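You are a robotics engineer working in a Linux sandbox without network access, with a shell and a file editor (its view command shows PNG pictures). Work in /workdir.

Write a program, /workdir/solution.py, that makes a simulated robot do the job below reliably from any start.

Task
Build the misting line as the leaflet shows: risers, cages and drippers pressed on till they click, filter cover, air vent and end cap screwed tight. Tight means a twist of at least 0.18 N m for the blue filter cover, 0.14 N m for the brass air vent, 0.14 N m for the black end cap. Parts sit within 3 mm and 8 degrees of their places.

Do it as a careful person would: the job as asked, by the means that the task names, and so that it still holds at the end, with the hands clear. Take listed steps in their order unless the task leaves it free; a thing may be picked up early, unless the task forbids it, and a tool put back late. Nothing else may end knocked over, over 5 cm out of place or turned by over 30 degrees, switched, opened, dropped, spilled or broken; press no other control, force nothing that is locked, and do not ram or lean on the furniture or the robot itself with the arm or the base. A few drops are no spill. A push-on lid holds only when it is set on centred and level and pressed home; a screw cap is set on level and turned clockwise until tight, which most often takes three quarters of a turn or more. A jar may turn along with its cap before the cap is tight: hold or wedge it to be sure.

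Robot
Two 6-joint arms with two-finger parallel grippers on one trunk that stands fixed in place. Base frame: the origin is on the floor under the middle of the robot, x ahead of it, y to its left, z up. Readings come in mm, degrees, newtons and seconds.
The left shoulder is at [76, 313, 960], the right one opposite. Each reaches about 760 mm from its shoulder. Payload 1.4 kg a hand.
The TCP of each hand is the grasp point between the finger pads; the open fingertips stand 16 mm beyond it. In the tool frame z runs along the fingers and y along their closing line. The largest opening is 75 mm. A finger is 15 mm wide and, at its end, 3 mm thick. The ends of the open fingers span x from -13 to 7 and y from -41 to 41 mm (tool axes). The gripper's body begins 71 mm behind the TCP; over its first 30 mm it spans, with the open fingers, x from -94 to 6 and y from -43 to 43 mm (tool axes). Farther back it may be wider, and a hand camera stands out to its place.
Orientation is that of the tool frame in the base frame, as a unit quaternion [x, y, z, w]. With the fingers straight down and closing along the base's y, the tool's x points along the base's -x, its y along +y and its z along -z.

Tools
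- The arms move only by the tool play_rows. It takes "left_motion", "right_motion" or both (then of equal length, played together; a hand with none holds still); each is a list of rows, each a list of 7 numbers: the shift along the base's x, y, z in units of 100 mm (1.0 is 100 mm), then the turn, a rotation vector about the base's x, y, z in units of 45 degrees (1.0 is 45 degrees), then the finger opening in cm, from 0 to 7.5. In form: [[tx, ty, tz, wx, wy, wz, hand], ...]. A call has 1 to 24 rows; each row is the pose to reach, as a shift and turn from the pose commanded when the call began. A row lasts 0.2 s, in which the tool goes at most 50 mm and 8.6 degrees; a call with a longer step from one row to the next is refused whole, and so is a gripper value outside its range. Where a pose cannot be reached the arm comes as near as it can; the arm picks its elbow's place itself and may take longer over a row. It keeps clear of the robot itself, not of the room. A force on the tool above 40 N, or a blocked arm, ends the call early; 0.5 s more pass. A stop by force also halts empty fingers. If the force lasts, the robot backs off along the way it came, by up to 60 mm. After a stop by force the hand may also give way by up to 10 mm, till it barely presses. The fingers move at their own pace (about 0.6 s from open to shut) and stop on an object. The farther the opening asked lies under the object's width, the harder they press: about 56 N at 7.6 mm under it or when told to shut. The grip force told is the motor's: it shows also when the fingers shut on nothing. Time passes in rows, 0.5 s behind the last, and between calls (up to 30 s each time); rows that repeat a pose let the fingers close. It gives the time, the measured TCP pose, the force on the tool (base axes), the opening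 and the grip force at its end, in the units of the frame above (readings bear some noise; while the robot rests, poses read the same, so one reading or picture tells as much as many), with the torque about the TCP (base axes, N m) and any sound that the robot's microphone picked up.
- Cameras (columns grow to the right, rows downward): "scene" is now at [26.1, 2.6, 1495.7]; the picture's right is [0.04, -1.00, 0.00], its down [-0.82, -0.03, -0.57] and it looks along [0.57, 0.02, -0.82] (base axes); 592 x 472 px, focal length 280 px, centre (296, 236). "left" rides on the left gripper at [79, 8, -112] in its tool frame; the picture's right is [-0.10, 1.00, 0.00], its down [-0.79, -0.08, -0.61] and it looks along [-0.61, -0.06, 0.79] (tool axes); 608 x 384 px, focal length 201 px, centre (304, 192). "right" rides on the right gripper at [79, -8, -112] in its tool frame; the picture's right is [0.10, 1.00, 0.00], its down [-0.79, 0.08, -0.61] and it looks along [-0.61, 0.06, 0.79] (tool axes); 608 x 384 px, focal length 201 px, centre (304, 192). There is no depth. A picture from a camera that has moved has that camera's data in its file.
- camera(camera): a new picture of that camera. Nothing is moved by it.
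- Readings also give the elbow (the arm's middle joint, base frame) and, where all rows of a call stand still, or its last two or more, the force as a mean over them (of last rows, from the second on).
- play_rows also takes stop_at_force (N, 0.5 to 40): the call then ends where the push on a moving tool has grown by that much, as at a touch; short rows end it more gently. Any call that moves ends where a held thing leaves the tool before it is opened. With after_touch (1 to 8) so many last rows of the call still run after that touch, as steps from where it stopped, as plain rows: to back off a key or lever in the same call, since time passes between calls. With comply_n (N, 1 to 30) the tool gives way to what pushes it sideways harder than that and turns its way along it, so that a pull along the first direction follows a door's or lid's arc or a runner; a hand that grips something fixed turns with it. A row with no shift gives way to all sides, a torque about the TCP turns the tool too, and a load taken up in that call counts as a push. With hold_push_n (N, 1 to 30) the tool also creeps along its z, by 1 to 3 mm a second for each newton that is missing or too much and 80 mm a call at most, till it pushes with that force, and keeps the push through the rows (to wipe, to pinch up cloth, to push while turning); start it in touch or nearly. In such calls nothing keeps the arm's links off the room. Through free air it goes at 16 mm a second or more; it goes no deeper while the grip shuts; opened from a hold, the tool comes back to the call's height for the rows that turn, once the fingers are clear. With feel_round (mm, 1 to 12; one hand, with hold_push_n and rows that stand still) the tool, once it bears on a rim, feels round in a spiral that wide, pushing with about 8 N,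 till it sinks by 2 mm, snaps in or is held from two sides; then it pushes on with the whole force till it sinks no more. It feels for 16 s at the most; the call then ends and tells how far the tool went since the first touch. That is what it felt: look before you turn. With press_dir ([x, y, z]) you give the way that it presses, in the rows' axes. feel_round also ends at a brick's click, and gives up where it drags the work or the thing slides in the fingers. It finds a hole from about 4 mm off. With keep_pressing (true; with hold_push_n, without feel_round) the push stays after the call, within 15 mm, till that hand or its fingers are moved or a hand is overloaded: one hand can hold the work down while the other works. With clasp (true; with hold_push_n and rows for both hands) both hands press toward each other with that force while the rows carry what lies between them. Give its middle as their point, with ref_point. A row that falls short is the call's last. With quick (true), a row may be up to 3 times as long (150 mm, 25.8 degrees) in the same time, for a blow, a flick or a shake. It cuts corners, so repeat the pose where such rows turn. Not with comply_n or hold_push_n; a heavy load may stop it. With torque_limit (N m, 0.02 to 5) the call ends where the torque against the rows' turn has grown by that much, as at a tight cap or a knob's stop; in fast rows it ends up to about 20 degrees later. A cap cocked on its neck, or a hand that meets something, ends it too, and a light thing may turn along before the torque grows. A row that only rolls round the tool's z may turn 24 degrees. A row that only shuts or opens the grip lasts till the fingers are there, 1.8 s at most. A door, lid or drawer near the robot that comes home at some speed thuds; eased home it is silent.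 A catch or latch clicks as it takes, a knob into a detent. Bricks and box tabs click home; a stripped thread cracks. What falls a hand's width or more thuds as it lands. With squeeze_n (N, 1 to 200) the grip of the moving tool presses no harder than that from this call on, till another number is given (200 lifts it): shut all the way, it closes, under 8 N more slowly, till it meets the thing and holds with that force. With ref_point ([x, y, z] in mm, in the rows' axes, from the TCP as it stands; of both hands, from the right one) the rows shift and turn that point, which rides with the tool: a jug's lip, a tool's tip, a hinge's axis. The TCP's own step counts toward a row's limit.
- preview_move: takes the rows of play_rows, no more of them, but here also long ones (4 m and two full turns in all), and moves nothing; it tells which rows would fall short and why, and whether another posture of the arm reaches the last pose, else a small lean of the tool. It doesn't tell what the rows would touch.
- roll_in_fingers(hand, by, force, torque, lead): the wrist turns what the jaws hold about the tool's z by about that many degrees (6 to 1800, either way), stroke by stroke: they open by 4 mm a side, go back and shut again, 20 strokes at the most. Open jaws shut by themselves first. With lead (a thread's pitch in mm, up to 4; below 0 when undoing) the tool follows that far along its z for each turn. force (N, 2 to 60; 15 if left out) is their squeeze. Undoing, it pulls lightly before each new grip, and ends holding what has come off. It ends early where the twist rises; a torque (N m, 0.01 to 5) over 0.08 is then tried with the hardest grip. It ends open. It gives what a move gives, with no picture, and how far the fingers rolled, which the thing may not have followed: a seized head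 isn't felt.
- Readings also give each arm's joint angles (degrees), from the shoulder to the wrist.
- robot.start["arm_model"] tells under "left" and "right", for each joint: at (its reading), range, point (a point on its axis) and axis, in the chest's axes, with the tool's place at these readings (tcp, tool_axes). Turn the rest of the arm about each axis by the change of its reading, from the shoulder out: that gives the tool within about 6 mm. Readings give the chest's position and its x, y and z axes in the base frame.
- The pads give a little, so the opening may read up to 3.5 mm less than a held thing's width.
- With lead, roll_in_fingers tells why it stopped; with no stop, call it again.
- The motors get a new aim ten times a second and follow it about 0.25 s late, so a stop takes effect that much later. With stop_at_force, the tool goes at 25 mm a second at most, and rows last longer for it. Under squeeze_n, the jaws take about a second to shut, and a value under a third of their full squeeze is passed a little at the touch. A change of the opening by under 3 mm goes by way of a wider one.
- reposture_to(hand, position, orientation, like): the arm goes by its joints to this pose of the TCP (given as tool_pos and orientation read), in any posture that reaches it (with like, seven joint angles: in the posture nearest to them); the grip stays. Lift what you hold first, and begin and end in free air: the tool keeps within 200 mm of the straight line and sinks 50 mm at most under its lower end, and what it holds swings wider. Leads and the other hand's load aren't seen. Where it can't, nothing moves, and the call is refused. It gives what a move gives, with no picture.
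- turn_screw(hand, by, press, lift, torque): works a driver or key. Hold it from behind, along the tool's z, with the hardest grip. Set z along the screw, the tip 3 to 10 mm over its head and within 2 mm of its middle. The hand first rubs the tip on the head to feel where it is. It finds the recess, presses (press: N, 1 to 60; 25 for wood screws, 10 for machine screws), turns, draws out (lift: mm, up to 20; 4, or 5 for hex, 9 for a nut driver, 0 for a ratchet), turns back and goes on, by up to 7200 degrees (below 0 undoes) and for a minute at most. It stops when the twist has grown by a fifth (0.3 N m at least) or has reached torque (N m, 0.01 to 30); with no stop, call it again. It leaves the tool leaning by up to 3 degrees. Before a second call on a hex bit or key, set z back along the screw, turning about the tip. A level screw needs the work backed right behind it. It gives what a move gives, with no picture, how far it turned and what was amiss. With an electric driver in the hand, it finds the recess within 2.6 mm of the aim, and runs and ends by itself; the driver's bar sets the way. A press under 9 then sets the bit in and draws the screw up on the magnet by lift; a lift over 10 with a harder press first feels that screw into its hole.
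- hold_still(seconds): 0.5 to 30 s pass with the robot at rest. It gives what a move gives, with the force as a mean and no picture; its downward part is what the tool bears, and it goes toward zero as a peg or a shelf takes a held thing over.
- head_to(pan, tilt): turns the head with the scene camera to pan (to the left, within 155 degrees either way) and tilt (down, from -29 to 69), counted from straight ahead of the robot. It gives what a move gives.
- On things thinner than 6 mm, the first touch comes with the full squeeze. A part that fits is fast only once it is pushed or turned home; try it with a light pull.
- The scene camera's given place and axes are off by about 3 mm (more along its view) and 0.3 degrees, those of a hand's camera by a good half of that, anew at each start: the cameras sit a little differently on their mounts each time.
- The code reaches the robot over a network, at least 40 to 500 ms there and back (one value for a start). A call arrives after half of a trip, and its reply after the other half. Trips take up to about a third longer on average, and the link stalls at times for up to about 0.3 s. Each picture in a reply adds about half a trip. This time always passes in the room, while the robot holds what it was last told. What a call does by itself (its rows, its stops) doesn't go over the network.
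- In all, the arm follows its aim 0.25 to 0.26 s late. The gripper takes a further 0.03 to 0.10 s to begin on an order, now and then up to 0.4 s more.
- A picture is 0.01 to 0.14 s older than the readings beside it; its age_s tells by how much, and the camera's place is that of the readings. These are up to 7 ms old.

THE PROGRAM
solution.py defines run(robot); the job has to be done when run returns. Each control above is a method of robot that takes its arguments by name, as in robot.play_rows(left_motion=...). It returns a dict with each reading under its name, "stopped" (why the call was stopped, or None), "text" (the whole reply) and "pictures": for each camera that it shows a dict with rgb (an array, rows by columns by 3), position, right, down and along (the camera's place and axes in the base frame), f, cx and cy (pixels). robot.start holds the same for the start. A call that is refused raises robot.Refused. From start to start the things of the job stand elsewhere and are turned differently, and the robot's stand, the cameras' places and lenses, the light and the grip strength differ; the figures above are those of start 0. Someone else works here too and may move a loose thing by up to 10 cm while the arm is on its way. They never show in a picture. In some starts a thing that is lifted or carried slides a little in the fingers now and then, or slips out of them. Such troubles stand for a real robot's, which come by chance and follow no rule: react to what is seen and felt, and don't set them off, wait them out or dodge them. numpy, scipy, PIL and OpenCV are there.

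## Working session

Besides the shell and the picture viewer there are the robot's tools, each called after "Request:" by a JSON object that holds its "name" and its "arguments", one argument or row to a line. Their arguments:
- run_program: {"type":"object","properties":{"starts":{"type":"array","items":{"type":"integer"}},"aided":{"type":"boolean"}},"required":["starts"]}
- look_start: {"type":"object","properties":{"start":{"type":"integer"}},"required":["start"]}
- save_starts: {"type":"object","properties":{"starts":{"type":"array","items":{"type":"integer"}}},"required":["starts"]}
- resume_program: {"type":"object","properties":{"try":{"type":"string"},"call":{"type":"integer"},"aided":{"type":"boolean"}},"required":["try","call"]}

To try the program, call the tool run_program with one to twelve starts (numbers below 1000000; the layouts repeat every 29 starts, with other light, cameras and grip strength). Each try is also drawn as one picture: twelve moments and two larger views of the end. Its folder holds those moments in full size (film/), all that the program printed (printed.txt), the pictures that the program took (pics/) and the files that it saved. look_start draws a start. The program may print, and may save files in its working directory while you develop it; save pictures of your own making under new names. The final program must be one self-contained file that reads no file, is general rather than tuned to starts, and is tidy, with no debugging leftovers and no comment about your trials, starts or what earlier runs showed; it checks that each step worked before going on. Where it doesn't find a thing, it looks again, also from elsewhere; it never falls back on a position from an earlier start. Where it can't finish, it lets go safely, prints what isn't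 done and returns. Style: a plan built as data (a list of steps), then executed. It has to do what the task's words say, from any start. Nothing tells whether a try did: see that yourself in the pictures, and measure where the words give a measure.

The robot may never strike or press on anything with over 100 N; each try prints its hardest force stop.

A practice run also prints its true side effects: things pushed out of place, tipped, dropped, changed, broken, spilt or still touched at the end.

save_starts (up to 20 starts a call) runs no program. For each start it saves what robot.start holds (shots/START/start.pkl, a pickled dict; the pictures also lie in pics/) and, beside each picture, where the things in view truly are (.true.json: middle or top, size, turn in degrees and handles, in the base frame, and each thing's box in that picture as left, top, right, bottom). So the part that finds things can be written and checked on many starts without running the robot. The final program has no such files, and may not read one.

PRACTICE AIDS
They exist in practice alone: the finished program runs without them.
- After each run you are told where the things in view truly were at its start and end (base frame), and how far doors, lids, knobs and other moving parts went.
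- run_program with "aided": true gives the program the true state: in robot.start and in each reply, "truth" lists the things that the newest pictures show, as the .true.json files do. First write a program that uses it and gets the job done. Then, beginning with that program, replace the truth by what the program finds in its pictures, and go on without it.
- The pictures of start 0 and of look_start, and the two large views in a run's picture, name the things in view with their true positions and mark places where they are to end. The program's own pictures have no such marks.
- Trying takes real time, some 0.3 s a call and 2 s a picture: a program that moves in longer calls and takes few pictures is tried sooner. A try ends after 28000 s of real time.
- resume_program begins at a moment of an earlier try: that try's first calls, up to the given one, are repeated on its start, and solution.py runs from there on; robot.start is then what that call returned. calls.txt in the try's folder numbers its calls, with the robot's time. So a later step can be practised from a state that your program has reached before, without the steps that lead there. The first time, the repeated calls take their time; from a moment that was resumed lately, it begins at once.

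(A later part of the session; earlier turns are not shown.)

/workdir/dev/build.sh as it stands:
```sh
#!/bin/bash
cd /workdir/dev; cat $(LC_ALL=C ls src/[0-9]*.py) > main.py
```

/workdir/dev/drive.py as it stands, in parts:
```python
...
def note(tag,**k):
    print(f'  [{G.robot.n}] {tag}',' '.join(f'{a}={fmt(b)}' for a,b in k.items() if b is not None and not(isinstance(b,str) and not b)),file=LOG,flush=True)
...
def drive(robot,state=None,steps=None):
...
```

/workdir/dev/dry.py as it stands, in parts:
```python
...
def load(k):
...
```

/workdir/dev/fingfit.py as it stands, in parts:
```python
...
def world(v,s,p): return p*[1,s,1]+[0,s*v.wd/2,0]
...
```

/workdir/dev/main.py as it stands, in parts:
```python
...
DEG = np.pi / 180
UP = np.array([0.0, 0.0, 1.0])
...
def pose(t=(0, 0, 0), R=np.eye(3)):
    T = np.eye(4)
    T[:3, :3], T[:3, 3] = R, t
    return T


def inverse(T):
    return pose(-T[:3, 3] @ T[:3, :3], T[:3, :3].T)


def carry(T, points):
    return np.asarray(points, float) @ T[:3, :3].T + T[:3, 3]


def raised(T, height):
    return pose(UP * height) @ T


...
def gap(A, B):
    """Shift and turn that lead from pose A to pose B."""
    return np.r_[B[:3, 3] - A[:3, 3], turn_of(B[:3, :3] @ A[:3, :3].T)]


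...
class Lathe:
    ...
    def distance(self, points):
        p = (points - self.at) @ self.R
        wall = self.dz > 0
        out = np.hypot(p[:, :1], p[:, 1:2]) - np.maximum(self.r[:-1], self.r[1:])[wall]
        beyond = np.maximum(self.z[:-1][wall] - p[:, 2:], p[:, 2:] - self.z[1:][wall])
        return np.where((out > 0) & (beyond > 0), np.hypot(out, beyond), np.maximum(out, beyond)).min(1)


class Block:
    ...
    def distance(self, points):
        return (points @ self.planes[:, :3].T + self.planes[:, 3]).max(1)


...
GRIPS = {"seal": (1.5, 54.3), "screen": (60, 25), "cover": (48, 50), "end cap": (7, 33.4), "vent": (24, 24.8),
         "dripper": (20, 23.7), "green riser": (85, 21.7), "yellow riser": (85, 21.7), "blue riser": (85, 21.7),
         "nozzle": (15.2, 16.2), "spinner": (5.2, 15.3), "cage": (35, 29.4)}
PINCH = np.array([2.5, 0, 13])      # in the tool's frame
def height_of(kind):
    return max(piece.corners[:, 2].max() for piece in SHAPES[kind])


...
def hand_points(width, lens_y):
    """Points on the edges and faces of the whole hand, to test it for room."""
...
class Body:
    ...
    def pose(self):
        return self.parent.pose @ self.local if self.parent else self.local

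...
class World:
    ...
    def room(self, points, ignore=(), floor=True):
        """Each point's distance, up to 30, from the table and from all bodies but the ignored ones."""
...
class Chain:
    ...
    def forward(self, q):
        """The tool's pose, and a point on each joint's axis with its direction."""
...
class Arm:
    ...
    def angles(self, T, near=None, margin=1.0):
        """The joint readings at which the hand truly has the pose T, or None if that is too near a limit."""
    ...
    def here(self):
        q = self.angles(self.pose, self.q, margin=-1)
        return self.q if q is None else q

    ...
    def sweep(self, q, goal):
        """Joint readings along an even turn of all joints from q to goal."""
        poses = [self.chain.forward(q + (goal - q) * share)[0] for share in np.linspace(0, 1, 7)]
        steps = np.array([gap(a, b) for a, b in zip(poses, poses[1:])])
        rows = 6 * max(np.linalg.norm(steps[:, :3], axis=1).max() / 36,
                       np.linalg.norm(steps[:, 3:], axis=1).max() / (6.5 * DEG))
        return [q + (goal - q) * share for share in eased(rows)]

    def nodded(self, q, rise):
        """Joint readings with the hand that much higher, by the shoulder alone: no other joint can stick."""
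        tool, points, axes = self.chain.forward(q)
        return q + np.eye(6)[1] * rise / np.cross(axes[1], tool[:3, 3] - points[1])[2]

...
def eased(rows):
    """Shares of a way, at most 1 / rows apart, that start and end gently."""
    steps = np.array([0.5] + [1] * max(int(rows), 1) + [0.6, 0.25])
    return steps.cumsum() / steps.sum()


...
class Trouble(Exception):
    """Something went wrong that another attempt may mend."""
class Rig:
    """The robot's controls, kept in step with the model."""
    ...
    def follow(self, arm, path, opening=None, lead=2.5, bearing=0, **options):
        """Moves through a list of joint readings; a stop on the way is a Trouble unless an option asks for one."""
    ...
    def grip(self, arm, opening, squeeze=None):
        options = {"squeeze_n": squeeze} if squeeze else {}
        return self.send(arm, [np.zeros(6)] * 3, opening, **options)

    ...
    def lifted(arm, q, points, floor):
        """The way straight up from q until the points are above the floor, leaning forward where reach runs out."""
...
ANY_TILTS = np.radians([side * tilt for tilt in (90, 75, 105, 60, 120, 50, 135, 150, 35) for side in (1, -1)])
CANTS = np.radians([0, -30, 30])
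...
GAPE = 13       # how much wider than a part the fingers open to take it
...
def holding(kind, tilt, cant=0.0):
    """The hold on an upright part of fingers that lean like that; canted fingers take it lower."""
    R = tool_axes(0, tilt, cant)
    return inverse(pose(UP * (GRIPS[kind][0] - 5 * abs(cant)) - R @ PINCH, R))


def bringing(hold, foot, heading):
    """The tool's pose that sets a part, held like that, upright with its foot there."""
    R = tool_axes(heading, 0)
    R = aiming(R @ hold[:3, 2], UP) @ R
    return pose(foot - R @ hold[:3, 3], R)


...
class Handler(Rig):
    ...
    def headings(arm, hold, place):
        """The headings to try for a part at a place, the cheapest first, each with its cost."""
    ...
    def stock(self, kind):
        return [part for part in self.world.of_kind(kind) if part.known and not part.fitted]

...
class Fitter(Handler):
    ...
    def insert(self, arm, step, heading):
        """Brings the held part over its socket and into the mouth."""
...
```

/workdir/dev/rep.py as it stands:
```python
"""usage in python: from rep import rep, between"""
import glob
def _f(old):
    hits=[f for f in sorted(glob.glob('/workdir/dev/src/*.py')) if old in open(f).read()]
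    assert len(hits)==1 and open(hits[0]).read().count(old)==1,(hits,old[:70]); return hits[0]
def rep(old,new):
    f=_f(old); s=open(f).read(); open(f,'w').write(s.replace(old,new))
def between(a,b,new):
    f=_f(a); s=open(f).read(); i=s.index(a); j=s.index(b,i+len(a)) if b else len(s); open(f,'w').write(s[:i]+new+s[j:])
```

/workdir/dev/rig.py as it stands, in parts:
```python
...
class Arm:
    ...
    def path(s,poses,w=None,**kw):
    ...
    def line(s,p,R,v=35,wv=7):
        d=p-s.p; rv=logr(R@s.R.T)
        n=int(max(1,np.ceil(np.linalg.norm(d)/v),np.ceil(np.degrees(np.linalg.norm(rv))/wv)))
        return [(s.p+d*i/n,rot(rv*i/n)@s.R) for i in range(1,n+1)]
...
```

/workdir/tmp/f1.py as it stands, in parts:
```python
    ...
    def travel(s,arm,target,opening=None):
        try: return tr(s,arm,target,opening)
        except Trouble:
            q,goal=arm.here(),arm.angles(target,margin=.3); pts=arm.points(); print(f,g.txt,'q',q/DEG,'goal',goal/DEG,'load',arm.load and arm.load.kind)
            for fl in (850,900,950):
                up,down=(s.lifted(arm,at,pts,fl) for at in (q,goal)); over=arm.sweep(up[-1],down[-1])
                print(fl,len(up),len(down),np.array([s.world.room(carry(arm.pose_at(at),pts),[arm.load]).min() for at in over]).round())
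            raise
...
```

```bash
cd /workdir/dev; python3 - <<'E'
from rep import rep, between
between('''    def sweep(self, q, goal):''','''    def nodded(''','''    def sweep(self, q, goal, arch=0):
        """Joint readings along an even turn of all joints from q to goal, on a way that arches up by so much."""
        def at(share):
            return self.nodded(q + (goal - q) * share, arch * np.sin(np.pi * share))

        poses = [self.chain.forward(at(share))[0] for share in np.linspace(0, 1, 7)]
        steps = np.array([gap(a, b) for a, b in zip(poses, poses[1:])])
        rows = 6 * max(np.linalg.norm(steps[:, :3], axis=1).max() / 36,
                       np.linalg.norm(steps[:, 3:], axis=1).max() / (6.5 * DEG))
        return [at(share) for share in eased(rows)]

''')
rep('''        for extra in (0, 25, 50, 80, 120):
            up, down = (self.lifted(arm, at, points, floor + extra) for at in (q, goal))
            over = arm.sweep(up[-1], down[-1])''','''        for arch, extra in itertools.product((0, 70, 140), (0, 25, 50, 80, 120)):
            up, down = (self.lifted(arm, at, points, floor + extra) for at in (q, goal))
            over = arm.sweep(up[-1], down[-1], arch)''')
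rep('''arm.sweep(arm.here(), down[-1]) + down[::-1]''','''arm.sweep(arm.here(), down[-1], arch) + down[::-1]''')
E
./build.sh
cat > ../tmp/f2.py <<'E'
import sys; sys.path.insert(0,'/workdir/dev')
from dry2 import *
for f in sys.argv[1:]:
    g=pickle.load(open(f'/workdir/tmp/fails/{f}.pkl','rb')); p=g.stock(g.step.kind)[0]; w=g.world
    L=inverse(w.line.pose)@p.pose; print(f,'in line frame',carry(L,UP*height_of(p.kind)/2),L[:3,2], 'line',w.line.pose[:3,3],w.line.pose[:3,0])
    for cant in CANTS:
      res=[]
      for tilt in ANY_TILTS:
        for arm in g.arms:
            hold=holding(p.kind,tilt,cant); best=None
            for c,h in g.headings(arm,hold,p.pose):
                T=p.pose@bringing(hold,0,h); q=arm.angles(T)
                if q is None: continue
                top=arm.angles(raised(T,40),q) is not None
                pts=hand_points(round(GRIPS[p.kind][1]+GAPE),arm.mount[1,3]); need=np.minimum(0.2 + 0.12 * np.linalg.norm(pts - PINCH - pts * [0, 1, 0], axis=1), 11)
                r=w.room(carry(T,pts),[p])/need; i=r.argmin()
                who=[b.kind for b in w.bodies if b.known and b is not p and min(pc.distance(carry(inverse(b.pose)@T,pts[i:i+1]))[0] for pc in b.pieces)<r[i]*need[i]+.01] or ['table']
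                if not best or r[i]>best[0]: best=(r[i],who[0][:7],top,pts[i,2])
            if best: res.append((best[0],f'{arm.side[0]}{tilt/DEG:.0f}:{best[0]:.1f} {best[1]} z{best[3]:.0f}{"" if best[2] else " notop"}'))
      print('  ',round(cant/DEG),len(res),' | '.join(t for _,t in sorted(res)[::-1][:5]))
E
python3 ../tmp/f2.py 15_cage_709 15_dripper_543 15_nozzle_474 15_nozzle_563 4_nozzle_688 4_nozzle_701 4_riser_553
```

```text
15_cage_709 in line frame [361.2   81.8   13.02] [-0.37 -0.93 -0.  ] line [627.9  229.31 740.06] [ 0.   -1.    0.01]
   0 3 r-35:-0.2 manifol z-57 | r-50:-0.7 end cap z-66 | r-60:-0.9 manifol z-57
   -30 3 r-60:0.2 end cap z-71 notop | r-50:-0.3 dripper z-71 | r-35:-0.3 manifol z-71
   30 3 r-50:-0.6 end cap z-57 notop | r-35:-1.0 manifol z-57 notop | r50:-1.6 manifol z-43
15_dripper_543 in line frame [313.93 -84.67   9.8 ] [0.2  0.98 0.  ] line [627.9  229.31 740.06] [ 0.   -1.    0.01]
   0 8 r150:-5.9 nozzle  z15 | l150:-5.9 nozzle  z15 | r120:-6.2 nozzle  z15 | l120:-6.2 nozzle  z15 | r135:-6.2 nozzle  z15
   -30 8 r120:-5.1 nozzle  z15 | l120:-5.1 nozzle  z15 | r135:-5.9 nozzle  z15 | l135:-5.9 nozzle  z15 | r105:-6.6 nozzle  z5
   30 12 l120:-3.4 nozzle  z15 | r90:-3.6 nozzle  z10 | r135:-3.6 nozzle  z15 | l135:-3.6 nozzle  z15 | r105:-5.0 nozzle  z10
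15_nozzle_474 in line frame [ 205.49 -154.54    6.28] [-0.9  -0.45  0.  ] line [627.9  229.31 740.06] [ 0.   -1.    0.01]
   0 19 l-75:-2.2 riser b z6 | l-60:-2.3 spinner z15 | l-50:-2.7 spinner z15 | l-35:-3.1 spinner z15 | r105:-3.1 spinner z10
   -30 18 r-90:-0.3 spinner z8 | l-90:-0.3 spinner z8 | r-105:-0.7 riser b z8 | r-75:-0.9 riser b z7 | l-75:-0.9 riser b z7
   30 17 l75:-1.6 riser b z-12 | l-75:-1.9 spinner z15 | l90:-2.0 spinner z15 | r135:-2.1 table z15 notop | l-60:-2.3 spinner z15
15_nozzle_563 in line frame [222.83 -65.25   6.57] [ 1.   -0.04 -0.01] line [627.9  229.31 740.06] [ 0.   -1.    0.01]
   0 16 l135:0.4 yellow  z-102 | l120:0.3 riser b z-7 | l-105:0.1 riser b z-12 | r-35:-0.2 nozzle  z-111 | r-50:-0.2 riser b z-6
   -30 16 l135:0.1 yellow  z-71 | l120:-0.0 blue ri z-71 | r75:-0.4 dripper z-53 | r-50:-0.5 dripper z-116 | r-60:-0.8 riser b z6
   30 16 r-60:0.3 riser b z-2 | r-50:0.0 riser b z-2 | l-105:-0.2 green r z-102 | l-90:-0.4 riser b z-5 | r-75:-0.5 riser b z-3
4_nozzle_688 in line frame [246.65  58.4    7.19] [ 0.73 -0.68 -0.01] line [630.41 228.64 740.04] [-0.01 -1.    0.  ]
   0 1 r-35:-2.4 manifol z8
   -30 1 r-35:-2.9 manifol z5
   30 4 r-35:-0.8 manifol z-48 | r-50:-1.1 manifol z-43 | l-50:-3.8 table z15 | l-60:-4.7 table z15
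4_nozzle_701 in line frame [229.25  72.17   7.32] [ 0.99  0.14 -0.  ] line [630.41 228.64 740.04] [-0.01 -1.    0.  ]
   0 0 
   -30 2 l135:-1.2 table z15 | l150:-2.7 table z-123
   30 2 r-50:-3.8 table z15 | r-60:-4.7 table z15
4_riser_553 in line frame [148.95 -73.6   11.11] [-0.83 -0.55  0.09] line [630.41 228.64 740.04] [-0.01 -1.    0.  ]
   0 12 l-60:-1.2 riser b z15 | l-50:-1.7 riser b z15 | l-35:-2.2 riser b z15 | r90:-8.3 riser b z15 notop | r105:-9.1 riser b z15
   -30 13 l-60:0.4 blue ri z-57 | l-75:-0.1 green r z-56 | l-50:-0.1 blue ri z-71 | l-35:-0.3 blue ri z-56 | l-90:-1.4 riser b z2
   30 14 l-50:-1.4 riser b z15 | l-35:-3.3 riser b z15 | l-60:-4.8 riser b z15 | l50:-5.0 riser b z15 | l60:-5.5 riser b z15
```

```bash
cd /workdir/dev; python3 - <<'E'
from rep import rep, between
rep('''        for part in parts:
            part.fallen = not part.known
        raise Trouble(f"a {kind} isn't in sight")''','''        for part in parts:      # what wasn't found as fallen may stand, and the other way round
            part.fallen = not (part.known or part.fallen)
        if not self.stock(kind):
            raise Trouble(f"no {kind} is in sight")''')
rep('ATTEMPTS = 7','ATTEMPTS = 9')
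rep('''        for _ in range(2):
            if not self.stock(step.kind) or''','''        for _ in range(3):
            if not self.stock(step.kind) or''')
E
./build.sh
cat > inject.py <<'E'
"""dev: the drive with drops on the way"""
from drive import *
import drive as D
def inject(robot,kinds,steps=None,state=None,seed=0):
    rng=np.random.default_rng(seed+int(abs(robot.start['right_tool_pos'][0]*1000+robot.start['left_tool_pos'][1]*77)))
    todo=list(kinds); travel=Rig.travel; follow=Rig.follow
    def my_travel(s,arm,target,opening=None):
        part=arm.load; key=part and part.kind.split()[-1]
        left=part and sum(not p.fitted for p in s.world.bodies if p.kind.split()[-1]==key)
        if key in todo and rng.random()<1/left:
            todo.remove(key); paths=[]
            def gather(s,a,path,*x,**k): paths.extend(path); a.here=lambda: paths[-1]
            Rig.follow=gather
            try: travel(s,arm,target,opening)
            finally: Rig.follow=follow; arm.__dict__.pop('here',None)
            k=int(rng.integers(1,max(len(paths)*3//4,2))); s.follow(arm,paths[:k+1]); at=part.pose[:3,3]
            s.grip(arm,GRIPS[part.kind][1]+20); s.grip(arm,0); main.note('DROP',kind=part.kind,at=at,k=f'{k}/{len(paths)}')
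            raise Trouble('INJECTED')
        return travel(s,arm,target,opening)
    Rig.travel=my_travel
    drive(robot,state,steps)
E
cat > ../solution.py <<'E'
import sys; sys.path.insert(0,'/workdir/dev')
from inject import inject
def run(robot): inject(robot,['dripper','riser','nozzle','spinner','cage'],['dripper','riser','nozzle','spinner','cage'])
E
```

```text
(no output)
```

Request:
{"name": "run_program", "arguments": {
  "starts": [4,9,10,11,12,13]
}}

```text
start 4: the program ran to its end; ended at 1643 s after 799 calls; force stops 0; side effects: none; picture: runs/035_start4/film.png
truly, at the start (base frame, mm): orange nozzle middle [509.0, -102.0, 768.0], turned -98.0 degrees; white spinner middle [450.0, 137.0, 745.0], turned -96.0 degrees; orange nozzle middle [503.0, -145.0, 768.0], turned -98.0 degrees; white spinner middle [439.0, 43.0, 745.0], turned -66.0 degrees; orange nozzle middle [496.0, -188.0, 768.0], turned -98.0 degrees; white spinner middle [450.0, -17.0, 745.0], turned -79.0 degrees; filter screen middle [570.0, 262.0, 775.0], turned -77.0 degrees; rubber seal middle [505.0, 277.0, 758.0], turned -95.0 degrees; green riser middle [499.0, 100.0, 790.0], turned -90.0 degrees; grey cage middle [403.0, -243.0, 761.0], turned -95.0 degrees; yellow riser middle [500.0, 190.0, 790.0], turned -90.0 degrees; grey cage middle [455.0, -270.0, 761.0], turned -130.0 degrees; blue riser middle [499.0, 145.0, 790.0], turned -90.0 degrees; grey cage middle [784.0, -182.0, 761.0], turned -62.0 degrees; red dripper middle [499.0, 55.0, 764.0], turned -90.0 degrees; red dripper middle [499.0, 10.0, 764.0], turned -90.0 degrees
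truly, at the end (base frame, mm): orange nozzle middle [532.0, 161.0, 748.0], turned 116.0 degrees; white spinner middle [450.0, 137.0, 745.0], turned -96.0 degrees; orange nozzle middle [626.0, 100.0, 881.0], turned -73.0 degrees; white spinner middle [626.0, 40.0, 892.0], turned -57.0 degrees; orange nozzle middle [625.0, 40.0, 881.0], turned -76.0 degrees; white spinner middle [626.0, 100.0, 892.0], turned -59.0 degrees; filter screen middle [570.0, 262.0, 775.0], turned -77.0 degrees; rubber seal middle [505.0, 277.0, 758.0], turned -95.0 degrees; green riser middle [625.0, 100.0, 833.0], turned -86.0 degrees; grey cage middle [625.0, 100.0, 888.0], turned -55.0 degrees; yellow riser middle [625.0, 40.0, 833.0], turned -100.0 degrees; grey cage middle [625.0, 40.0, 888.0], turned -102.0 degrees; blue riser middle [625.0, -20.0, 834.0], turned -118.0 degrees; grey cage middle [784.0, -182.0, 761.0], turned -62.0 degrees; red dripper middle [625.0, -73.0, 807.0], turned -120.0 degrees; red dripper middle [495.0, 5.0, 764.0], turned -90.0 degrees
dripper 1: INJECTED
dripper 2: no way to bring a dripper to its place
dripper 2: no way to bring a dripper to its place
dripper 2: no way to bring a dripper to its place
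dripper 2: no way to bring a dripper to its place
dripper 2: no way to bring a dripper to its place
dripper 2: no way to bring a dripper to its place
dripper 2: no way to bring a dripper to its place
dripper 2: no way to bring a dripper to its place
dripper 2: no way to bring a dripper to its place
NOT DONE dripper 2
blue riser: INJECTED
blue riser: no blue riser is in sight
blue riser: the blue riser isn't where it was
blue riser: no blue riser is in sight
blue riser: no blue riser is in sight
blue riser: no blue riser is in sight
blue riser: no blue riser is in sight
blue riser: no blue riser is in sight
blue riser: no way to bring a blue riser to its place
NOT DONE blue riser
yellow nozzle: INJECTED

start 9: the program ran to its end; ended at 991 s after 585 calls; force stops 0; side effects: none; picture: runs/035_start9/film.png
truly, at the start (base frame, mm): orange nozzle middle [515.0, -65.0, 768.0], turned -79.0 degrees; white spinner middle [381.0, 23.0, 745.0], turned -107.0 degrees; orange nozzle middle [523.0, -107.0, 768.0], turned -79.0 degrees; white spinner middle [432.0, 72.0, 745.0], turned -65.0 degrees; orange nozzle middle [532.0, -150.0, 768.0], turned -79.0 degrees; white spinner middle [385.0, -33.0, 745.0], turned -73.0 degrees; filter screen middle [432.0, 290.0, 775.0], turned -67.0 degrees; rubber seal middle [512.0, 264.0, 758.0], turned -65.0 degrees; green riser middle [503.0, 94.0, 790.0], turned -84.0 degrees; grey cage middle [540.0, -313.0, 761.0], turned -77.0 degrees; yellow riser middle [494.0, 183.0, 790.0], turned -84.0 degrees; grey cage middle [583.0, -229.0, 761.0], turned -78.0 degrees; blue riser middle [499.0, 138.0, 790.0], turned -84.0 degrees; grey cage middle [630.0, -300.0, 761.0], turned -92.0 degrees; red dripper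 middle [508.0, 49.0, 764.0], turned -84.0 degrees; red dripper middle [513.0, 4.0, 764.0], turned -84.0 degrees
truly, at the end (base frame, mm): orange nozzle middle [601.0, -7.0, 760.0], turned -17.0 degrees; white spinner middle [625.0, 100.0, 892.0], turned -87.0 degrees; orange nozzle middle [625.0, 100.0, 881.0], turned -55.0 degrees; white spinner middle [626.0, 41.0, 892.0], turned -56.0 degrees; orange nozzle middle [626.0, 40.0, 881.0], turned -57.0 degrees; white spinner middle [497.0, 42.0, 767.0], turned -24.0 degrees; filter screen middle [432.0, 290.0, 775.0], turned -67.0 degrees; rubber seal middle [512.0, 264.0, 758.0], turned -65.0 degrees; green riser middle [625.0, 100.0, 833.0], turned -79.0 degrees; grey cage middle [625.0, -20.0, 888.0], turned -52.0 degrees; yellow riser middle [625.0, 40.0, 833.0], turned -94.0 degrees; grey cage middle [625.0, 100.0, 888.0], turned -50.0 degrees; blue riser middle [625.0, -20.0, 833.0], turned -104.0 degrees; grey cage middle [625.0, 40.0, 888.0], turned -61.0 degrees; red dripper middle [551.0, 18.0, 754.0], turned -75.0 degrees; red dripper middle [625.0, -73.0, 807.0], turned -99.0 degrees
dripper 2: INJECTED
dripper 2: out of reach
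dripper 2: no way to bring a dripper to its place
dripper 2: no way to bring a dripper to its place
dripper 2: no way to bring a dripper to its place
dripper 2: no way to bring a dripper to its place
dripper 2: no way to bring a dripper to its place
dripper 2: no way to bring a dripper to its place
dripper 2: no way to bring a dripper to its place
NOT DONE dripper 2
blue riser: INJECTED
blue nozzle: INJECTED
blue nozzle: no way to bring a nozzle to its place
blue nozzle: no way to bring a nozzle to its place
blue nozzle: no way to bring a nozzle to its place
blue nozzle: no way to bring a nozzle to its place
blue nozzle: no way to bring a nozzle to its place
blue nozzle: no way to bring a nozzle to its place
blue nozzle: no way to bring a nozzle to its place
blue nozzle: no way to bring a nozzle to its place
NOT DONE blue nozzle
green spinner: INJECTED
green cage: INJECTED

start 10: the program ran to its end; ended at 855 s after 515 calls; force stops 0; side effects: none; picture: runs/035_start10/film.png
truly, at the start (base frame, mm): orange nozzle middle [511.0, -116.0, 768.0], turned -92.0 degrees; orange nozzle middle [509.0, -159.0, 768.0], turned -92.0 degrees; white spinner middle [473.0, 80.0, 745.0], turned -72.0 degrees; orange nozzle middle [508.0, -202.0, 768.0], turned -92.0 degrees; white spinner middle [419.0, -59.0, 745.0], turned -119.0 degrees; filter screen middle [545.0, 328.0, 775.0], turned -64.0 degrees; rubber seal middle [435.0, 250.0, 758.0], turned -95.0 degrees; green riser middle [537.0, 95.0, 790.0], turned -96.0 degrees; grey cage middle [415.0, -184.0, 761.0], turned -84.0 degrees; yellow riser middle [546.0, 184.0, 790.0], turned -96.0 degrees; grey cage middle [570.0, -309.0, 761.0], turned -60.0 degrees; blue riser middle [541.0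, 140.0, 790.0], turned -96.0 degrees; red dripper middle [532.0, 50.0, 764.0], turned -96.0 degrees; red dripper middle [528.0, 5.0, 764.0], turned -96.0 degrees; blue filter cover middle [676.0, 380.0, 779.0], turned -97.0 degrees; brass air vent middle [414.0, 158.0, 762.0], turned -61.0 degrees
truly, at the end (base frame, mm): orange nozzle middle [625.0, -21.0, 881.0], turned -91.0 degrees; white spinner middle [463.0, 10.0, 745.0], turned -51.0 degrees; orange nozzle middle [626.0, 40.0, 881.0], turned -72.0 degrees; white spinner middle [626.0, -21.0, 892.0], turned -86.0 degrees; orange nozzle middle [579.0, -282.0, 748.0], turned -3.0 degrees; white spinner middle [626.0, 40.0, 892.0], turned -99.0 degrees; filter screen middle [545.0, 328.0, 775.0], turned -64.0 degrees; rubber seal middle [435.0, 250.0, 758.0], turned -95.0 degrees; green riser middle [724.0, 97.0, 752.0], turned 164.0 degrees; grey cage middle [625.0, 40.0, 888.0], turned -55.0 degrees; yellow riser middle [625.0, 40.0, 833.0], turned -106.0 degrees; grey cage middle [703.0, -348.0, 761.0], turned 156.0 degrees; blue riser middle [625.0, -20.0, 833.0], turned -111.0 degrees; grey cage middle [625.0, -20.0, 888.0], turned -21.0 degrees; red dripper middle [625.0, -73.0, 807.0], turned -117.0 degrees; red dripper middle [524.0, -7.0, 771.0], turned -85.0 degrees
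dripper 1: INJECTED
dripper 2: the dripper isn't between the fingers
dripper 2: the dripper isn't between the fingers
dripper 2: the dripper isn't between the fingers
dripper 2: the dripper isn't between the fingers
dripper 2: the dripper isn't between the fingers
dripper 2: the dripper isn't between the fingers
dripper 2: the dripper isn't between the fingers
dripper 2: the dripper isn't between the fingers
dripper 2: the dripper isn't between the fingers
NOT DONE dripper 2
green riser: INJECTED
green riser: no way to bring a green riser to its place
green riser: no way to bring a green riser to its place
green riser: no way to bring a green riser to its place
green riser: no way to bring a green riser to its place
green riser: no way to bring a green riser to its place
green riser: no way to bring a green riser to its place
green riser: no way to bring a green riser to its place
green riser: no way to bring a green riser to its place
NOT DONE green riser
blue nozzle: INJECTED
blue cage: INJECTED

start 11: the program ran to its end; ended at 1254 s after 721 calls; force stops 0; side effects: none; picture: runs/035_start11/film.png
truly, at the start (base frame, mm): orange nozzle middle [488.0, -83.0, 768.0], turned -77.0 degrees; white spinner middle [393.0, 13.0, 745.0], turned -80.0 degrees; orange nozzle middle [498.0, -125.0, 768.0], turned -77.0 degrees; white spinner middle [436.0, 88.0, 745.0], turned -58.0 degrees; orange nozzle middle [508.0, -166.0, 768.0], turned -77.0 degrees; white spinner middle [428.0, -29.0, 745.0], turned -65.0 degrees; filter screen middle [533.0, 218.0, 775.0], turned -128.0 degrees; rubber seal middle [414.0, 201.0, 758.0], turned -102.0 degrees; green riser middle [522.0, 70.0, 790.0], turned -70.0 degrees; grey cage middle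 [497.0, -290.0, 761.0], turned -126.0 degrees; yellow riser middle [491.0, 154.0, 790.0], turned -70.0 degrees; grey cage middle [581.0, -264.0, 761.0], turned -63.0 degrees; blue riser middle [507.0, 112.0, 790.0], turned -70.0 degrees; grey cage middle [766.0, -244.0, 761.0], turned -126.0 degrees; red dripper middle [538.0, 28.0, 764.0], turned -70.0 degrees; red dripper middle [554.0, -14.0, 764.0], turned -70.0 degrees
truly, at the end (base frame, mm): orange nozzle middle [626.0, 100.0, 881.0], turned -53.0 degrees; white spinner middle [626.0, -20.0, 892.0], turned -80.0 degrees; orange nozzle middle [626.0, -20.0, 881.0], turned -67.0 degrees; white spinner middle [626.0, 101.0, 892.0], turned -43.0 degrees; filter screen middle [533.0, 218.0, 775.0], turned -128.0 degrees; rubber seal middle [414.0, 201.0, 758.0], turned -102.0 degrees; green riser middle [625.0, 100.0, 833.0], turned -135.0 degrees; grey cage middle [625.0, 100.0, 888.0], turned -90.0 degrees; yellow riser middle [625.0, 40.0, 833.0], turned -76.0 degrees; grey cage middle [521.0, -478.0, 755.0], turned 82.0 degrees; blue riser middle [625.0, -20.0, 833.0], turned -86.0 degrees; grey cage middle [625.0, 40.0, 888.0], turned -99.0 degrees; red dripper middle [625.0, -115.0, 807.0], turned -79.0 degrees; red dripper middle [625.0, -73.0, 807.0], turned -79.0 degrees; blue filter cover middle [651.0, 329.0, 779.0], turned -59.0 degrees; brass air vent middle [397.0, 133.0, 762.0], turned -107.0 degrees
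dripper 2: INJECTED
dripper 2: the dripper isn't between the fingers
dripper 2: the dripper isn't where it was
dripper 2: the dripper isn't where it was
green riser: INJECTED
green nozzle: INJECTED
blue spinner: INJECTED
yellow cage: INJECTED
blue cage: the cage isn't where it was
blue cage: the cage isn't where it was
blue cage: the cage isn't where it was
blue cage: the cage isn't where it was
blue cage: the cage isn't where it was
blue cage: the cage isn't where it was
blue cage: the cage isn't where it was
blue cage: the cage isn't where it was
blue cage: the cage isn't where it was
NOT DONE blue cage

start 12: the program ran to its end; ended at 1087 s after 563 calls; force stops 0; side effects: none; picture: runs/035_start12/film.png
truly, at the start (base frame, mm): orange nozzle middle [440.0, -168.0, 768.0], turned -60.0 degrees; white spinner middle [344.0, 41.0, 745.0], turned -62.0 degrees; orange nozzle middle [461.0, -205.0, 768.0], turned -60.0 degrees; white spinner middle [359.0, 4.0, 745.0], turned -65.0 degrees; orange nozzle middle [483.0, -242.0, 768.0], turned -60.0 degrees; white spinner middle [422.0, -70.0, 745.0], turned -110.0 degrees; filter screen middle [437.0, 282.0, 775.0], turned -84.0 degrees; rubber seal middle [395.0, 113.0, 758.0], turned -109.0 degrees; green riser middle [491.0, 39.0, 790.0], turned -81.0 degrees; grey cage middle [350.0, -223.0, 761.0], turned -62.0 degrees; yellow riser middle [477.0, 128.0, 790.0], turned -81.0 degrees; grey cage middle [451.0, -344.0, 761.0], turned -97.0 degrees; blue riser middle [484.0, 83.0, 790.0], turned -81.0 degrees; grey cage middle [560.0, -329.0, 761.0], turned -89.0 degrees; red dripper middle [498.0, -6.0, 764.0], turned -81.0 degrees; red dripper middle [505.0, -50.0, 764.0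], turned -81.0 degrees
truly, at the end (base frame, mm): orange nozzle middle [523.0, -95.0, 748.0], turned -8.0 degrees; white spinner middle [344.0, 41.0, 745.0], turned -62.0 degrees; orange nozzle middle [576.0, 50.0, 881.0], turned -33.0 degrees; white spinner middle [576.0, -10.0, 892.0], turned -52.0 degrees; orange nozzle middle [575.0, -10.0, 881.0], turned -41.0 degrees; white spinner middle [576.0, 49.0, 892.0], turned -91.0 degrees; filter screen middle [437.0, 282.0, 775.0], turned -84.0 degrees; rubber seal middle [395.0, 113.0, 758.0], turned -109.0 degrees; green riser middle [575.0, 50.0, 833.0], turned -77.0 degrees; grey cage middle [575.0, 50.0, 888.0], turned -28.0 degrees; yellow riser middle [575.0, -10.0, 833.0], turned -91.0 degrees; grey cage middle [363.0, -297.0, 761.0], turned -141.0 degrees; blue riser middle [575.0, -70.0, 833.0], turned -100.0 degrees; grey cage middle [575.0, -10.0, 888.0], turned -56.0 degrees; red dripper middle [575.0, -165.0, 807.0], turned 10.0 degrees; red dripper middle [575.0, -123.0, 807.0], turned -91.0 degrees
dripper 2: INJECTED
dripper 2: the left arm was stopped: stopped in row 7 (left hand): the arm was blocked; the commanded pose is now the measured one
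dripper 2: the left arm was stopped: stopped in row 7 (left hand): the arm was blocked; the commanded pose is now the measured one
yellow riser: INJECTED
green nozzle: INJECTED
blue nozzle: no way to bring a nozzle to its place
blue nozzle: no way to bring a nozzle to its place
blue nozzle: no way to bring a nozzle to its place
blue nozzle: no way to bring a nozzle to its place
blue nozzle: no way to bring a nozzle to its place
blue nozzle: no way to bring a nozzle to its place
blue nozzle: no way to bring a nozzle to its place
blue nozzle: no way to bring a nozzle to its place
blue nozzle: no way to bring a nozzle to its place
NOT DONE blue nozzle
yellow cage: INJECTED
blue cage: no way to bring a cage to its place
blue cage: no way to bring a cage to its place
blue cage: no way to bring a cage to its place
blue cage: no way to bring a cage to its place
blue cage: no way to bring a cage to its place
blue cage: no way to bring a cage to its place
blue cage: no way to bring a cage to its place
blue cage: no way to bring a cage to its place
blue cage: no way to bring a cage to its place
NOT DONE blue cage

start 13: the program ran to its end; ended at 1773 s after 1121 calls; force stops 0; side effects: none; picture: runs/035_start13/film.png
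truly, at the start (base frame, mm): orange nozzle middle [497.0, -86.0, 768.0], turned -56.0 degrees; white spinner middle [380.0, 65.0, 745.0], turned -73.0 degrees; orange nozzle middle [521.0, -122.0, 768.0], turned -56.0 degrees; white spinner middle [430.0, 102.0, 745.0], turned -86.0 degrees; orange nozzle middle [545.0, -158.0, 768.0], turned -56.0 degrees; white spinner middle [428.0, -29.0, 745.0], turned -69.0 degrees; filter screen middle [534.0, 362.0, 775.0], turned -89.0 degrees; rubber seal middle [486.0, 278.0, 758.0], turned -83.0 degrees; green riser middle [503.0, 85.0, 790.0], turned -104.0 degrees; grey cage middle [503.0, -288.0, 761.0], turned -82.0 degrees; yellow riser middle [524.0, 172.0, 790.0], turned -104.0 degrees; grey cage middle [722.0, -277.0, 761.0], turned -125.0 degrees; blue riser middle [514.0, 129.0, 790.0], turned -104.0 degrees; grey cage middle [579.0, -229.0, 761.0], turned -89.0 degrees; red dripper middle [492.0, 41.0, 764.0], turned -104.0 degrees; red dripper middle [481.0, -2.0, 764.0], turned -104.0 degrees
truly, at the end (base frame, mm): orange nozzle middle [624.0, -20.0, 881.0], turned 161.0 degrees; orange nozzle middle [625.0, 99.0, 881.0], turned -31.0 degrees; white spinner middle [625.0, -20.0, 892.0], turned -69.0 degrees; filter screen middle [534.0, 362.0, 775.0], turned -89.0 degrees; rubber seal middle [486.0, 278.0, 758.0], turned -83.0 degrees; green riser middle [625.0, 100.0, 833.0], turned -98.0 degrees; grey cage middle [625.0, 100.0, 888.0], turned -48.0 degrees; yellow riser middle [625.0, 40.0, 833.0], turned -113.0 degrees; grey cage middle [625.0, 40.0, 888.0], turned -96.0 degrees; blue riser middle [625.0, -20.0, 833.0], turned -120.0 degrees; grey cage middle [501.0, -304.0, 761.0], turned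 -8.0 degrees; red dripper middle [625.0, -115.0, 807.0], turned 93.0 degrees; red dripper middle [625.0, -73.0, 807.0], turned -118.0 degrees; blue filter cover middle [638.0, 388.0, 779.0], turned -119.0 degrees; brass air vent middle [423.0, 239.0, 762.0], turned -92.0 degrees; black end cap middle [415.0, -59.0, 749.0], turned -106.0 degrees
dripper 2: INJECTED
dripper 2: the dripper isn't where it was
dripper 2: the dripper isn't where it was
yellow riser: INJECTED
green nozzle: INJECTED
blue nozzle: the nozzle isn't between the fingers
blue spinner: INJECTED
blue spinner: the spinner doesn't go in
blue spinner: the spinner doesn't go in
blue cage: INJECTED
blue cage: no way to bring a cage to its place
blue cage: no way to bring a cage to its place
blue cage: no way to bring a cage to its place
blue cage: no way to bring a cage to its place
blue cage: no way to bring a cage to its place
blue cage: no way to bring a cage to its place
blue cage: no way to bring a cage to its place
blue cage: no way to bring a cage to its place
NOT DONE blue cage
```

```bash
cd /workdir; cp solution.py tmp/solution_inject.py; cp tmp/final_v1.py solution.py; for s in 4 9 10 11 12 13; do echo "== $s"; grep -E "DROP|examine|way .*(sign=-|place=)|trouble" runs/035_start$s/log.txt | grep -v INJECTED | sed 's/^ *//; s/trouble step=//; s/views=//; s/found=//' | cut -c1-150 | awk '{k=$0; sub(/^\[[0-9]+\] /,"",k); if(k!=p) print; p=k}' | head -40; done
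```

```text
== 4
[32] DROP kind=dripper at=[505.4 6.2 807.3] k=1/17
[42] examine spot=[496.6 3.9 752.0] 3 True fit=[0.49 1.1 1.3] foot=[505.6 4.9 742.7] axis=[-0.07 0.04 1.0]
[73] dripper 2 what=no way to bring a dripper to its place heard=snap
[147] DROP kind=blue riser at=[628.4 -24.5 841.6] k=12/18
[156] examine spot=[724.9 -27.6 752.0] 3 False fit=[0 0 0]
[170] examine spot=[760.6 -159.9 752.0] 3 False fit=[0 0 0]
[180] examine spot=[801.7 -278.2 752.0] 3 False fit=[0 0 0]
[190] examine spot=[779.8 -106.7 752.0] 3 False fit=[0.19 0.02 1.2]
[202] examine spot=[712.3 -136.2 752.0] 3 False fit=[0 0 0]
[208] examine spot=[769.3 -216.0 752.0] 3 False fit=[0 0 0]
[221] examine spot=[726.4 137.2 752.0] 4 False fit=[0 0 0]
[231] examine spot=[749.3 3.1 752.0] 3 False fit=[0.5 0.23 0.32]
[241] examine spot=[736.2 67.9 752.0] 3 False fit=[0 0 0]
[251] examine spot=[733.2 98.7 752.0] 3 False fit=[0 0 0]
[251] blue riser what=no blue riser is in sight
[256] blue riser what=the blue riser isn't where it was
[284] blue riser what=no blue riser is in sight
[293] examine spot=[724.9 -27.6 752.0] 3 False fit=[0 0 0]
[321] examine spot=[741.7 48.7 752.0] 4 False fit=[0.26 0.11 0.08]
[332] examine spot=[722.3 140.4 752.0] 4 False fit=[0 0 0]
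[342] examine spot=[749.5 3.3 752.0] 3 False fit=[0.67 0.36 0.81]
[354] examine spot=[733.2 99.0 752.0] 3 False fit=[0 0 0]
[354] blue riser what=no blue riser is in sight
[391] examine spot=[728.8 -23.6 752.0] 3 False fit=[0.2 0.42 0.07]
[413] examine spot=[701.0 -121.0 752.0] 3 False fit=[0 0 0]
[425] examine spot=[741.2 51.9 752.0] 4 False fit=[0.23 0.16 0.08]
[436] examine spot=[722.3 140.5 752.0] 4 False fit=[0 0 0]
[446] examine spot=[749.2 3.3 752.0] 3 False fit=[0.68 0.35 0.58]
[458] examine spot=[732.9 95.3 752.0] 3 False fit=[0 0 0]
[458] blue riser what=no blue riser is in sight
[495] examine spot=[724.9 -23.6 752.0] 3 False fit=[0.17 0.46 0.08]
[517] examine spot=[696.9 -113.3 752.0] 3 False fit=[0 0 0]
[528] examine spot=[738.0 52.2 752.0] 4 False fit=[0 0 0]
[540] examine spot=[722.5 144.3 752.0] 4 False fit=[0 0 0]
[550] examine spot=[749.3 3.2 752.0] 3 True fit=[0.6 0.41 0.6] foot=[814.1 -107.7 789.4] axis=[-0.83 0.35 -0.43]
[550] blue riser what=no way to bring a blue riser to its place
[598] DROP kind=nozzle at=[598.2 -9.7 883.8] k=9/14
[607] examine spot=[531.9 161.4 752.0] 3 True fit=[0.58 1.0 1.5] foot=[546.1 167.1 748.3] axis=[-0.85 -0.52 -0.05]
== 9
[64] DROP kind=dripper at=[540.1 12.8 857.4] k=6/18
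[73] examine spot=[551.6 19.7 752.0] 3 True fit=[0.7 1.1 1.2] foot=[536.0 18.6 764.8] axis=[0.78 -0.02 -0.63]
[73] way arm=left cost=4.46 angles=[135.0 294.0 308.0] place=[370.0 -72.2 751.9 0 -1.0 0] sign=0.61
[83] dripper 2 what=out of reach heard=thud
[86] dripper 2 what=no way to bring a dripper to its place heard=thud
[170] DROP kind=blue riser at=[501.5 127.8 837.8] k=5/18
[180] examine spot=[555.5 141.7 752.0] 3 True fit=[0.59 0.93 0.76] foot=[502.9 128.7 758.6] axis=[0 -0.01 1.0]
[299] DROP kind=nozzle at=[593.2 -29.6 876.0] k=8/13
[312] examine spot=[591.0 -4.1 752.0] 3 True fit=[0.55 1.0 1.3] foot=[595.2 -18.7 759.0] axis=[0.3 0.95 -0.04]
[312] blue nozzle what=no way to bring a nozzle to its place heard=thud
[328] DROP kind=spinner at=[534.9 20.9 883.5] k=10/17
[337] examine spot=[492.5 43.3 752.0] 3 True fit=[0.49 1.2 1.0] foot=[497.0 48.5 767.8] axis=[-0.39 -0.92 0.01]
[418] DROP kind=cage at=[539.8 -311.7 798.7] k=1/21
[428] examine spot=[571.3 -311.0 752.0] 3 True fit=[0.65 1.8 1.1] foot=[548.7 -313.3 754.4] axis=[1.0 0.07 -0.01]
[511] way arm=right cost=0.82 angles=[120.0 350.0 0] place=[385.1 -15.1 754.6 -0.71 0.71 0] sign=0.87
== 10
[34] DROP kind=dripper at=[531.2 9.7 851.0] k=3/16
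[43] examine spot=[524.1 0.01 752.0] 3 True fit=[0.56 1.1 0.98] foot=[531.4 -4.5 748.1] axis=[-0.26 0.02 0.96]
[87] dripper 2 what=the dripper isn't between the fingers heard=snap
[199] DROP kind=green riser at=[621.6 101.1 853.9] k=10/15
[208] examine spot=[724.9 122.0 752.0] 3 True fit=[0.48 0.69 1.3] foot=[711.1 56.9 747.4] axis=[0.23 0.97 0.08]
[208] green riser what=no way to bring a green riser to its place
[320] DROP kind=nozzle at=[589.1 -106.8 872.7] k=8/15
[329] examine spot=[520.1 -4.0 752.0] 3 False fit=[0.29 1.0 1.0]
[335] examine spot=[571.3 -279.5 752.0] 3 True fit=[0.64 0.96 1.2] foot=[577.5 -291.8 747.8] axis=[0.07 1.0 -0.04]
[474] DROP kind=cage at=[602.7 -249.6 856.1] k=7/18
[483] examine spot=[701.3 -346.4 752.0] 3 True fit=[0.63 2.1 1.1] foot=[702.4 -346.2 781.6] axis=[0.01 0 -1.0]
== 11
[67] DROP kind=dripper at=[539.2 23.3 854.2] k=4/25
[78] examine spot=[547.7 23.6 752.0] 4 True fit=[0.51 0.98 1.0] foot=[553.3 25.9 785.8] axis=[-0.13 0.01 -0.99]
[78] way arm=right cost=1.84 angles=[120.0 301.0 182.0] place=[357.4 -122.4 751.9 0.71 -0.71 0] sign=-0.87
[113] dripper 2 what=the dripper isn't between the fingers
[119] dripper 2 what=the dripper isn't where it was
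[132] examine spot=[366.4 -134.0 752.0] 3 True fit=[0.8 1.2 1.1] foot=[373.8 -142.3 766.2] axis=[-0.46 0.53 -0.71]
[132] way arm=left cost=0.15 angles=[90.0 273.0 182.0] place=[382.6 47.4 751.9 -0.71 0.71 0] sign=-1.00
[208] DROP kind=green riser at=[595.1 78.0 855.3] k=8/16
[217] examine spot=[563.3 19.6 752.0] 3 True fit=[0.5 1.0 1.2] foot=[565.0 81.1 742.9] axis=[-0.13 -0.92 0.38]
[321] DROP kind=nozzle at=[494.7 -128.4 842.8] k=5/16
[331] examine spot=[512.1 -134.0 752.0] 3 True fit=[0.4 0.8 1.1] foot=[495.7 -126.2 758.0] axis=[-0.05 -0.06 1.0]
[514] DROP kind=spinner at=[498.4 52.8 861.9] k=7/15
[523] examine spot=[496.3 55.0 752.0] 3 True fit=[0.67 1.5 1.3] foot=[495.7 54.1 769.8] axis=[0.05 0.01 -1.0]
[613] DROP kind=cage at=[593.0 -232.4 875.3] k=7/18
[622] examine spot=[602.7 -460.7 752.0] 3 True fit=[0.51 1.9 0.99] foot=[617.7 -465.6 749.5] axis=[-0.76 0.3 0.58]
[655] way arm=right cost=2.51 angles=[35.0 287.0 134.0] place=[370.0 0 740.0 0 0 1.0] sign=-0.57
[657] blue cage what=the cage isn't where it was heard=snap
[657] way arm=right cost=2.51 angles=[35.0 287.0 134.0] place=[370.0 0 740.0 0 0 1.0] sign=-0.57
[660] blue cage what=the cage isn't where it was heard=snap
[670] examine spot=[602.7 -460.7 752.0] 3 True fit=[0.5 1.9 0.96] foot=[616.6 -467.0 750.3] axis=[-0.76 0.32 0.57]
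[670] way arm=right cost=2.23 angles=[35.0 287.0 134.0] place=[370.0 0 740.0 0 0 1.0] sign=-0.57
[672] blue cage what=the cage isn't where it was heard=snap
[672] way arm=right cost=2.23 angles=[35.0 287.0 134.0] place=[370.0 0 740.0 0 0 1.0] sign=-0.57
[675] blue cage what=the cage isn't where it was heard=snap
[685] examine spot=[602.7 -460.7 752.0] 3 True fit=[0.48 1.9 0.95] foot=[617.2 -463.4 750.4] axis=[-0.78 0.24 0.57]
[685] way arm=right cost=2.77 angles=[35.0 287.0 134.0] place=[370.0 0 740.0 0 0 1.0] sign=-0.57
[687] blue cage what=the cage isn't where it was heard=snap
[687] way arm=right cost=2.77 angles=[35.0 287.0 134.0] place=[370.0 0 740.0 0 0 1.0] sign=-0.57
[690] blue cage what=the cage isn't where it was heard=snap
[700] examine spot=[602.7 -460.7 752.0] 3 True fit=[0.51 1.9 0.93] foot=[616.7 -464.8 750.4] axis=[-0.73 0.34 0.59]
[700] way arm=right cost=2.21 angles=[35.0 280.0 134.0] place=[370.0 0 740.0 0 0 1.0] sign=-0.57
[702] blue cage what=the cage isn't where it was heard=snap
[714] examine spot=[606.6 -460.7 752.0] 3 True fit=[0.49 1.9 0.92] foot=[615.8 -466.2 750.8] axis=[-0.73 0.41 0.55]
[714] way arm=right cost=1.87 angles=[35.0 287.0 134.0] place=[370.0 0 740.0 0 0 1.0] sign=-0.57
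[716] blue cage what=the cage isn't where it was heard=snap
[716] way arm=right cost=1.87 angles=[35.0 287.0 134.0] place=[370.0 0 740.0 0 0 1.0] sign=-0.57
[719] blue cage what=the cage isn't where it was heard=snap
== 12
[62] DROP kind=dripper at=[550.0 -108.5 850.1] k=13/25
[71] examine spot=[461.1 -63.0 752.0] 3 True fit=[0.64 1.1 1.2] foot=[455.9 -52.9 742.8] axis=[0.44 -0.77 0.47]
[71] way arm=left cost=1.68 angles=[90.0 357.0 35.0] place=[442.6 12.6 751.9 -0.71 -0.71 0] sign=0.87
[126] dripper 2 what=the left arm was stopped: stopped in row 7 (left hand): the arm was blocked; the commanded pose is now the measured one
[214] DROP kind=yellow riser at=[478.2 124.1 836.2] k=2/19
[223] examine spot=[508.3 133.8 752.0] 3 True fit=[0.6 0.93 0.82] foot=[475.3 124.7 744.3] axis=[0 0 1.0]
[311] DROP kind=nozzle at=[510.4 -82.0 863.3] k=8/16
[320] examine spot=[516.2 -98.4 752.0] 3 True fit=[0.69 1.1 1.3] foot=[518.7 -110.1 746.4] axis=[0.11 0.99 0.08]
[382] blue nozzle what=no way to bring a nozzle to its place
[522] DROP kind=cage at=[447.1 -346.5 818.3] k=2/19
[531] examine spot=[358.7 -299.2 752.0] 3 True fit=[0.68 1.7 0.96] foot=[359.6 -298.0 782.3] axis=[0.02 0.01 -1.0]
[559] blue cage what=no way to bring a cage to its place heard=snap
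== 13
[67] DROP kind=dripper at=[619.6 -103.7 854.0] k=11/18
[76] examine spot=[685.5 -114.1 752.0] 3 False fit=[0.1 0.64 0.13]
[89] examine spot=[618.7 -110.4 752.0] 4 True fit=[0.47 1.1 0.94] foot=[603.7 -103.9 829.7] axis=[0.89 -0.01 -0.46]
[89] way arm=right cost=2.99 angles=[135.0 175.0 49.0] place=[430.0 -102.2 751.9 0 -1.0 0] sign=0.61
[120] dripper 2 what=the dripper isn't where it was
[133] examine spot=[417.8 -114.2 752.0] 3 True fit=[0.6 1.1 1.3] foot=[412.4 -130.9 742.5] axis=[0.4 0.76 0.51]
[300] DROP kind=yellow riser at=[608.6 80.6 889.7] k=10/19
[309] examine spot=[528.0 47.2 752.0] 3 True fit=[0.62 1.1 1.2] foot=[565.8 21.0 742.9] axis=[-0.81 0.45 0.38]
[395] DROP kind=nozzle at=[582.6 22.7 882.5] k=9/15
[404] examine spot=[512.3 -19.7 752.0] 3 True fit=[0.66 1.1 1.4] foot=[519.9 -31.4 747.3] axis=[-0.23 0.97 0.02]
[472] way arm=right cost=0.97 angles=[90.0 294.0 210.0] place=[379.9 -5.1 748.1 -0.71 -0.71 0] sign=-0.87
[510] blue nozzle what=the nozzle isn't between the fingers
[636] DROP kind=spinner at=[509.0 -33.7 860.7] k=8/17
[645] examine spot=[508.3 -35.4 752.0] 3 True fit=[0.67 1.4 1.5] foot=[506.8 -34.3 749.9] axis=[0.04 0.05 -1.0]
[645] way arm=left cost=0.08 angles=[30.0 -30.8 -38.8] place=[415.0 15.0 740.0 0 0 1.0] sign=0.50
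[802] blue spinner what=the spinner doesn't go in
[945] way arm=left cost=0.33 angles=[75.0 182.0 182.0] place=[373.6 -48.6 747.6 -0.71 0.71 0] sign=-0.97
[1111] DROP kind=cage at=[613.6 -128.3 873.3] k=8/15
[1120] examine spot=[500.4 -303.1 752.0] 3 True fit=[0.66 1.7 0.99] foot=[499.1 -301.5 782.7] axis=[0.01 0 -1.0]
[1120] blue cage what=no way to bring a cage to its place
```

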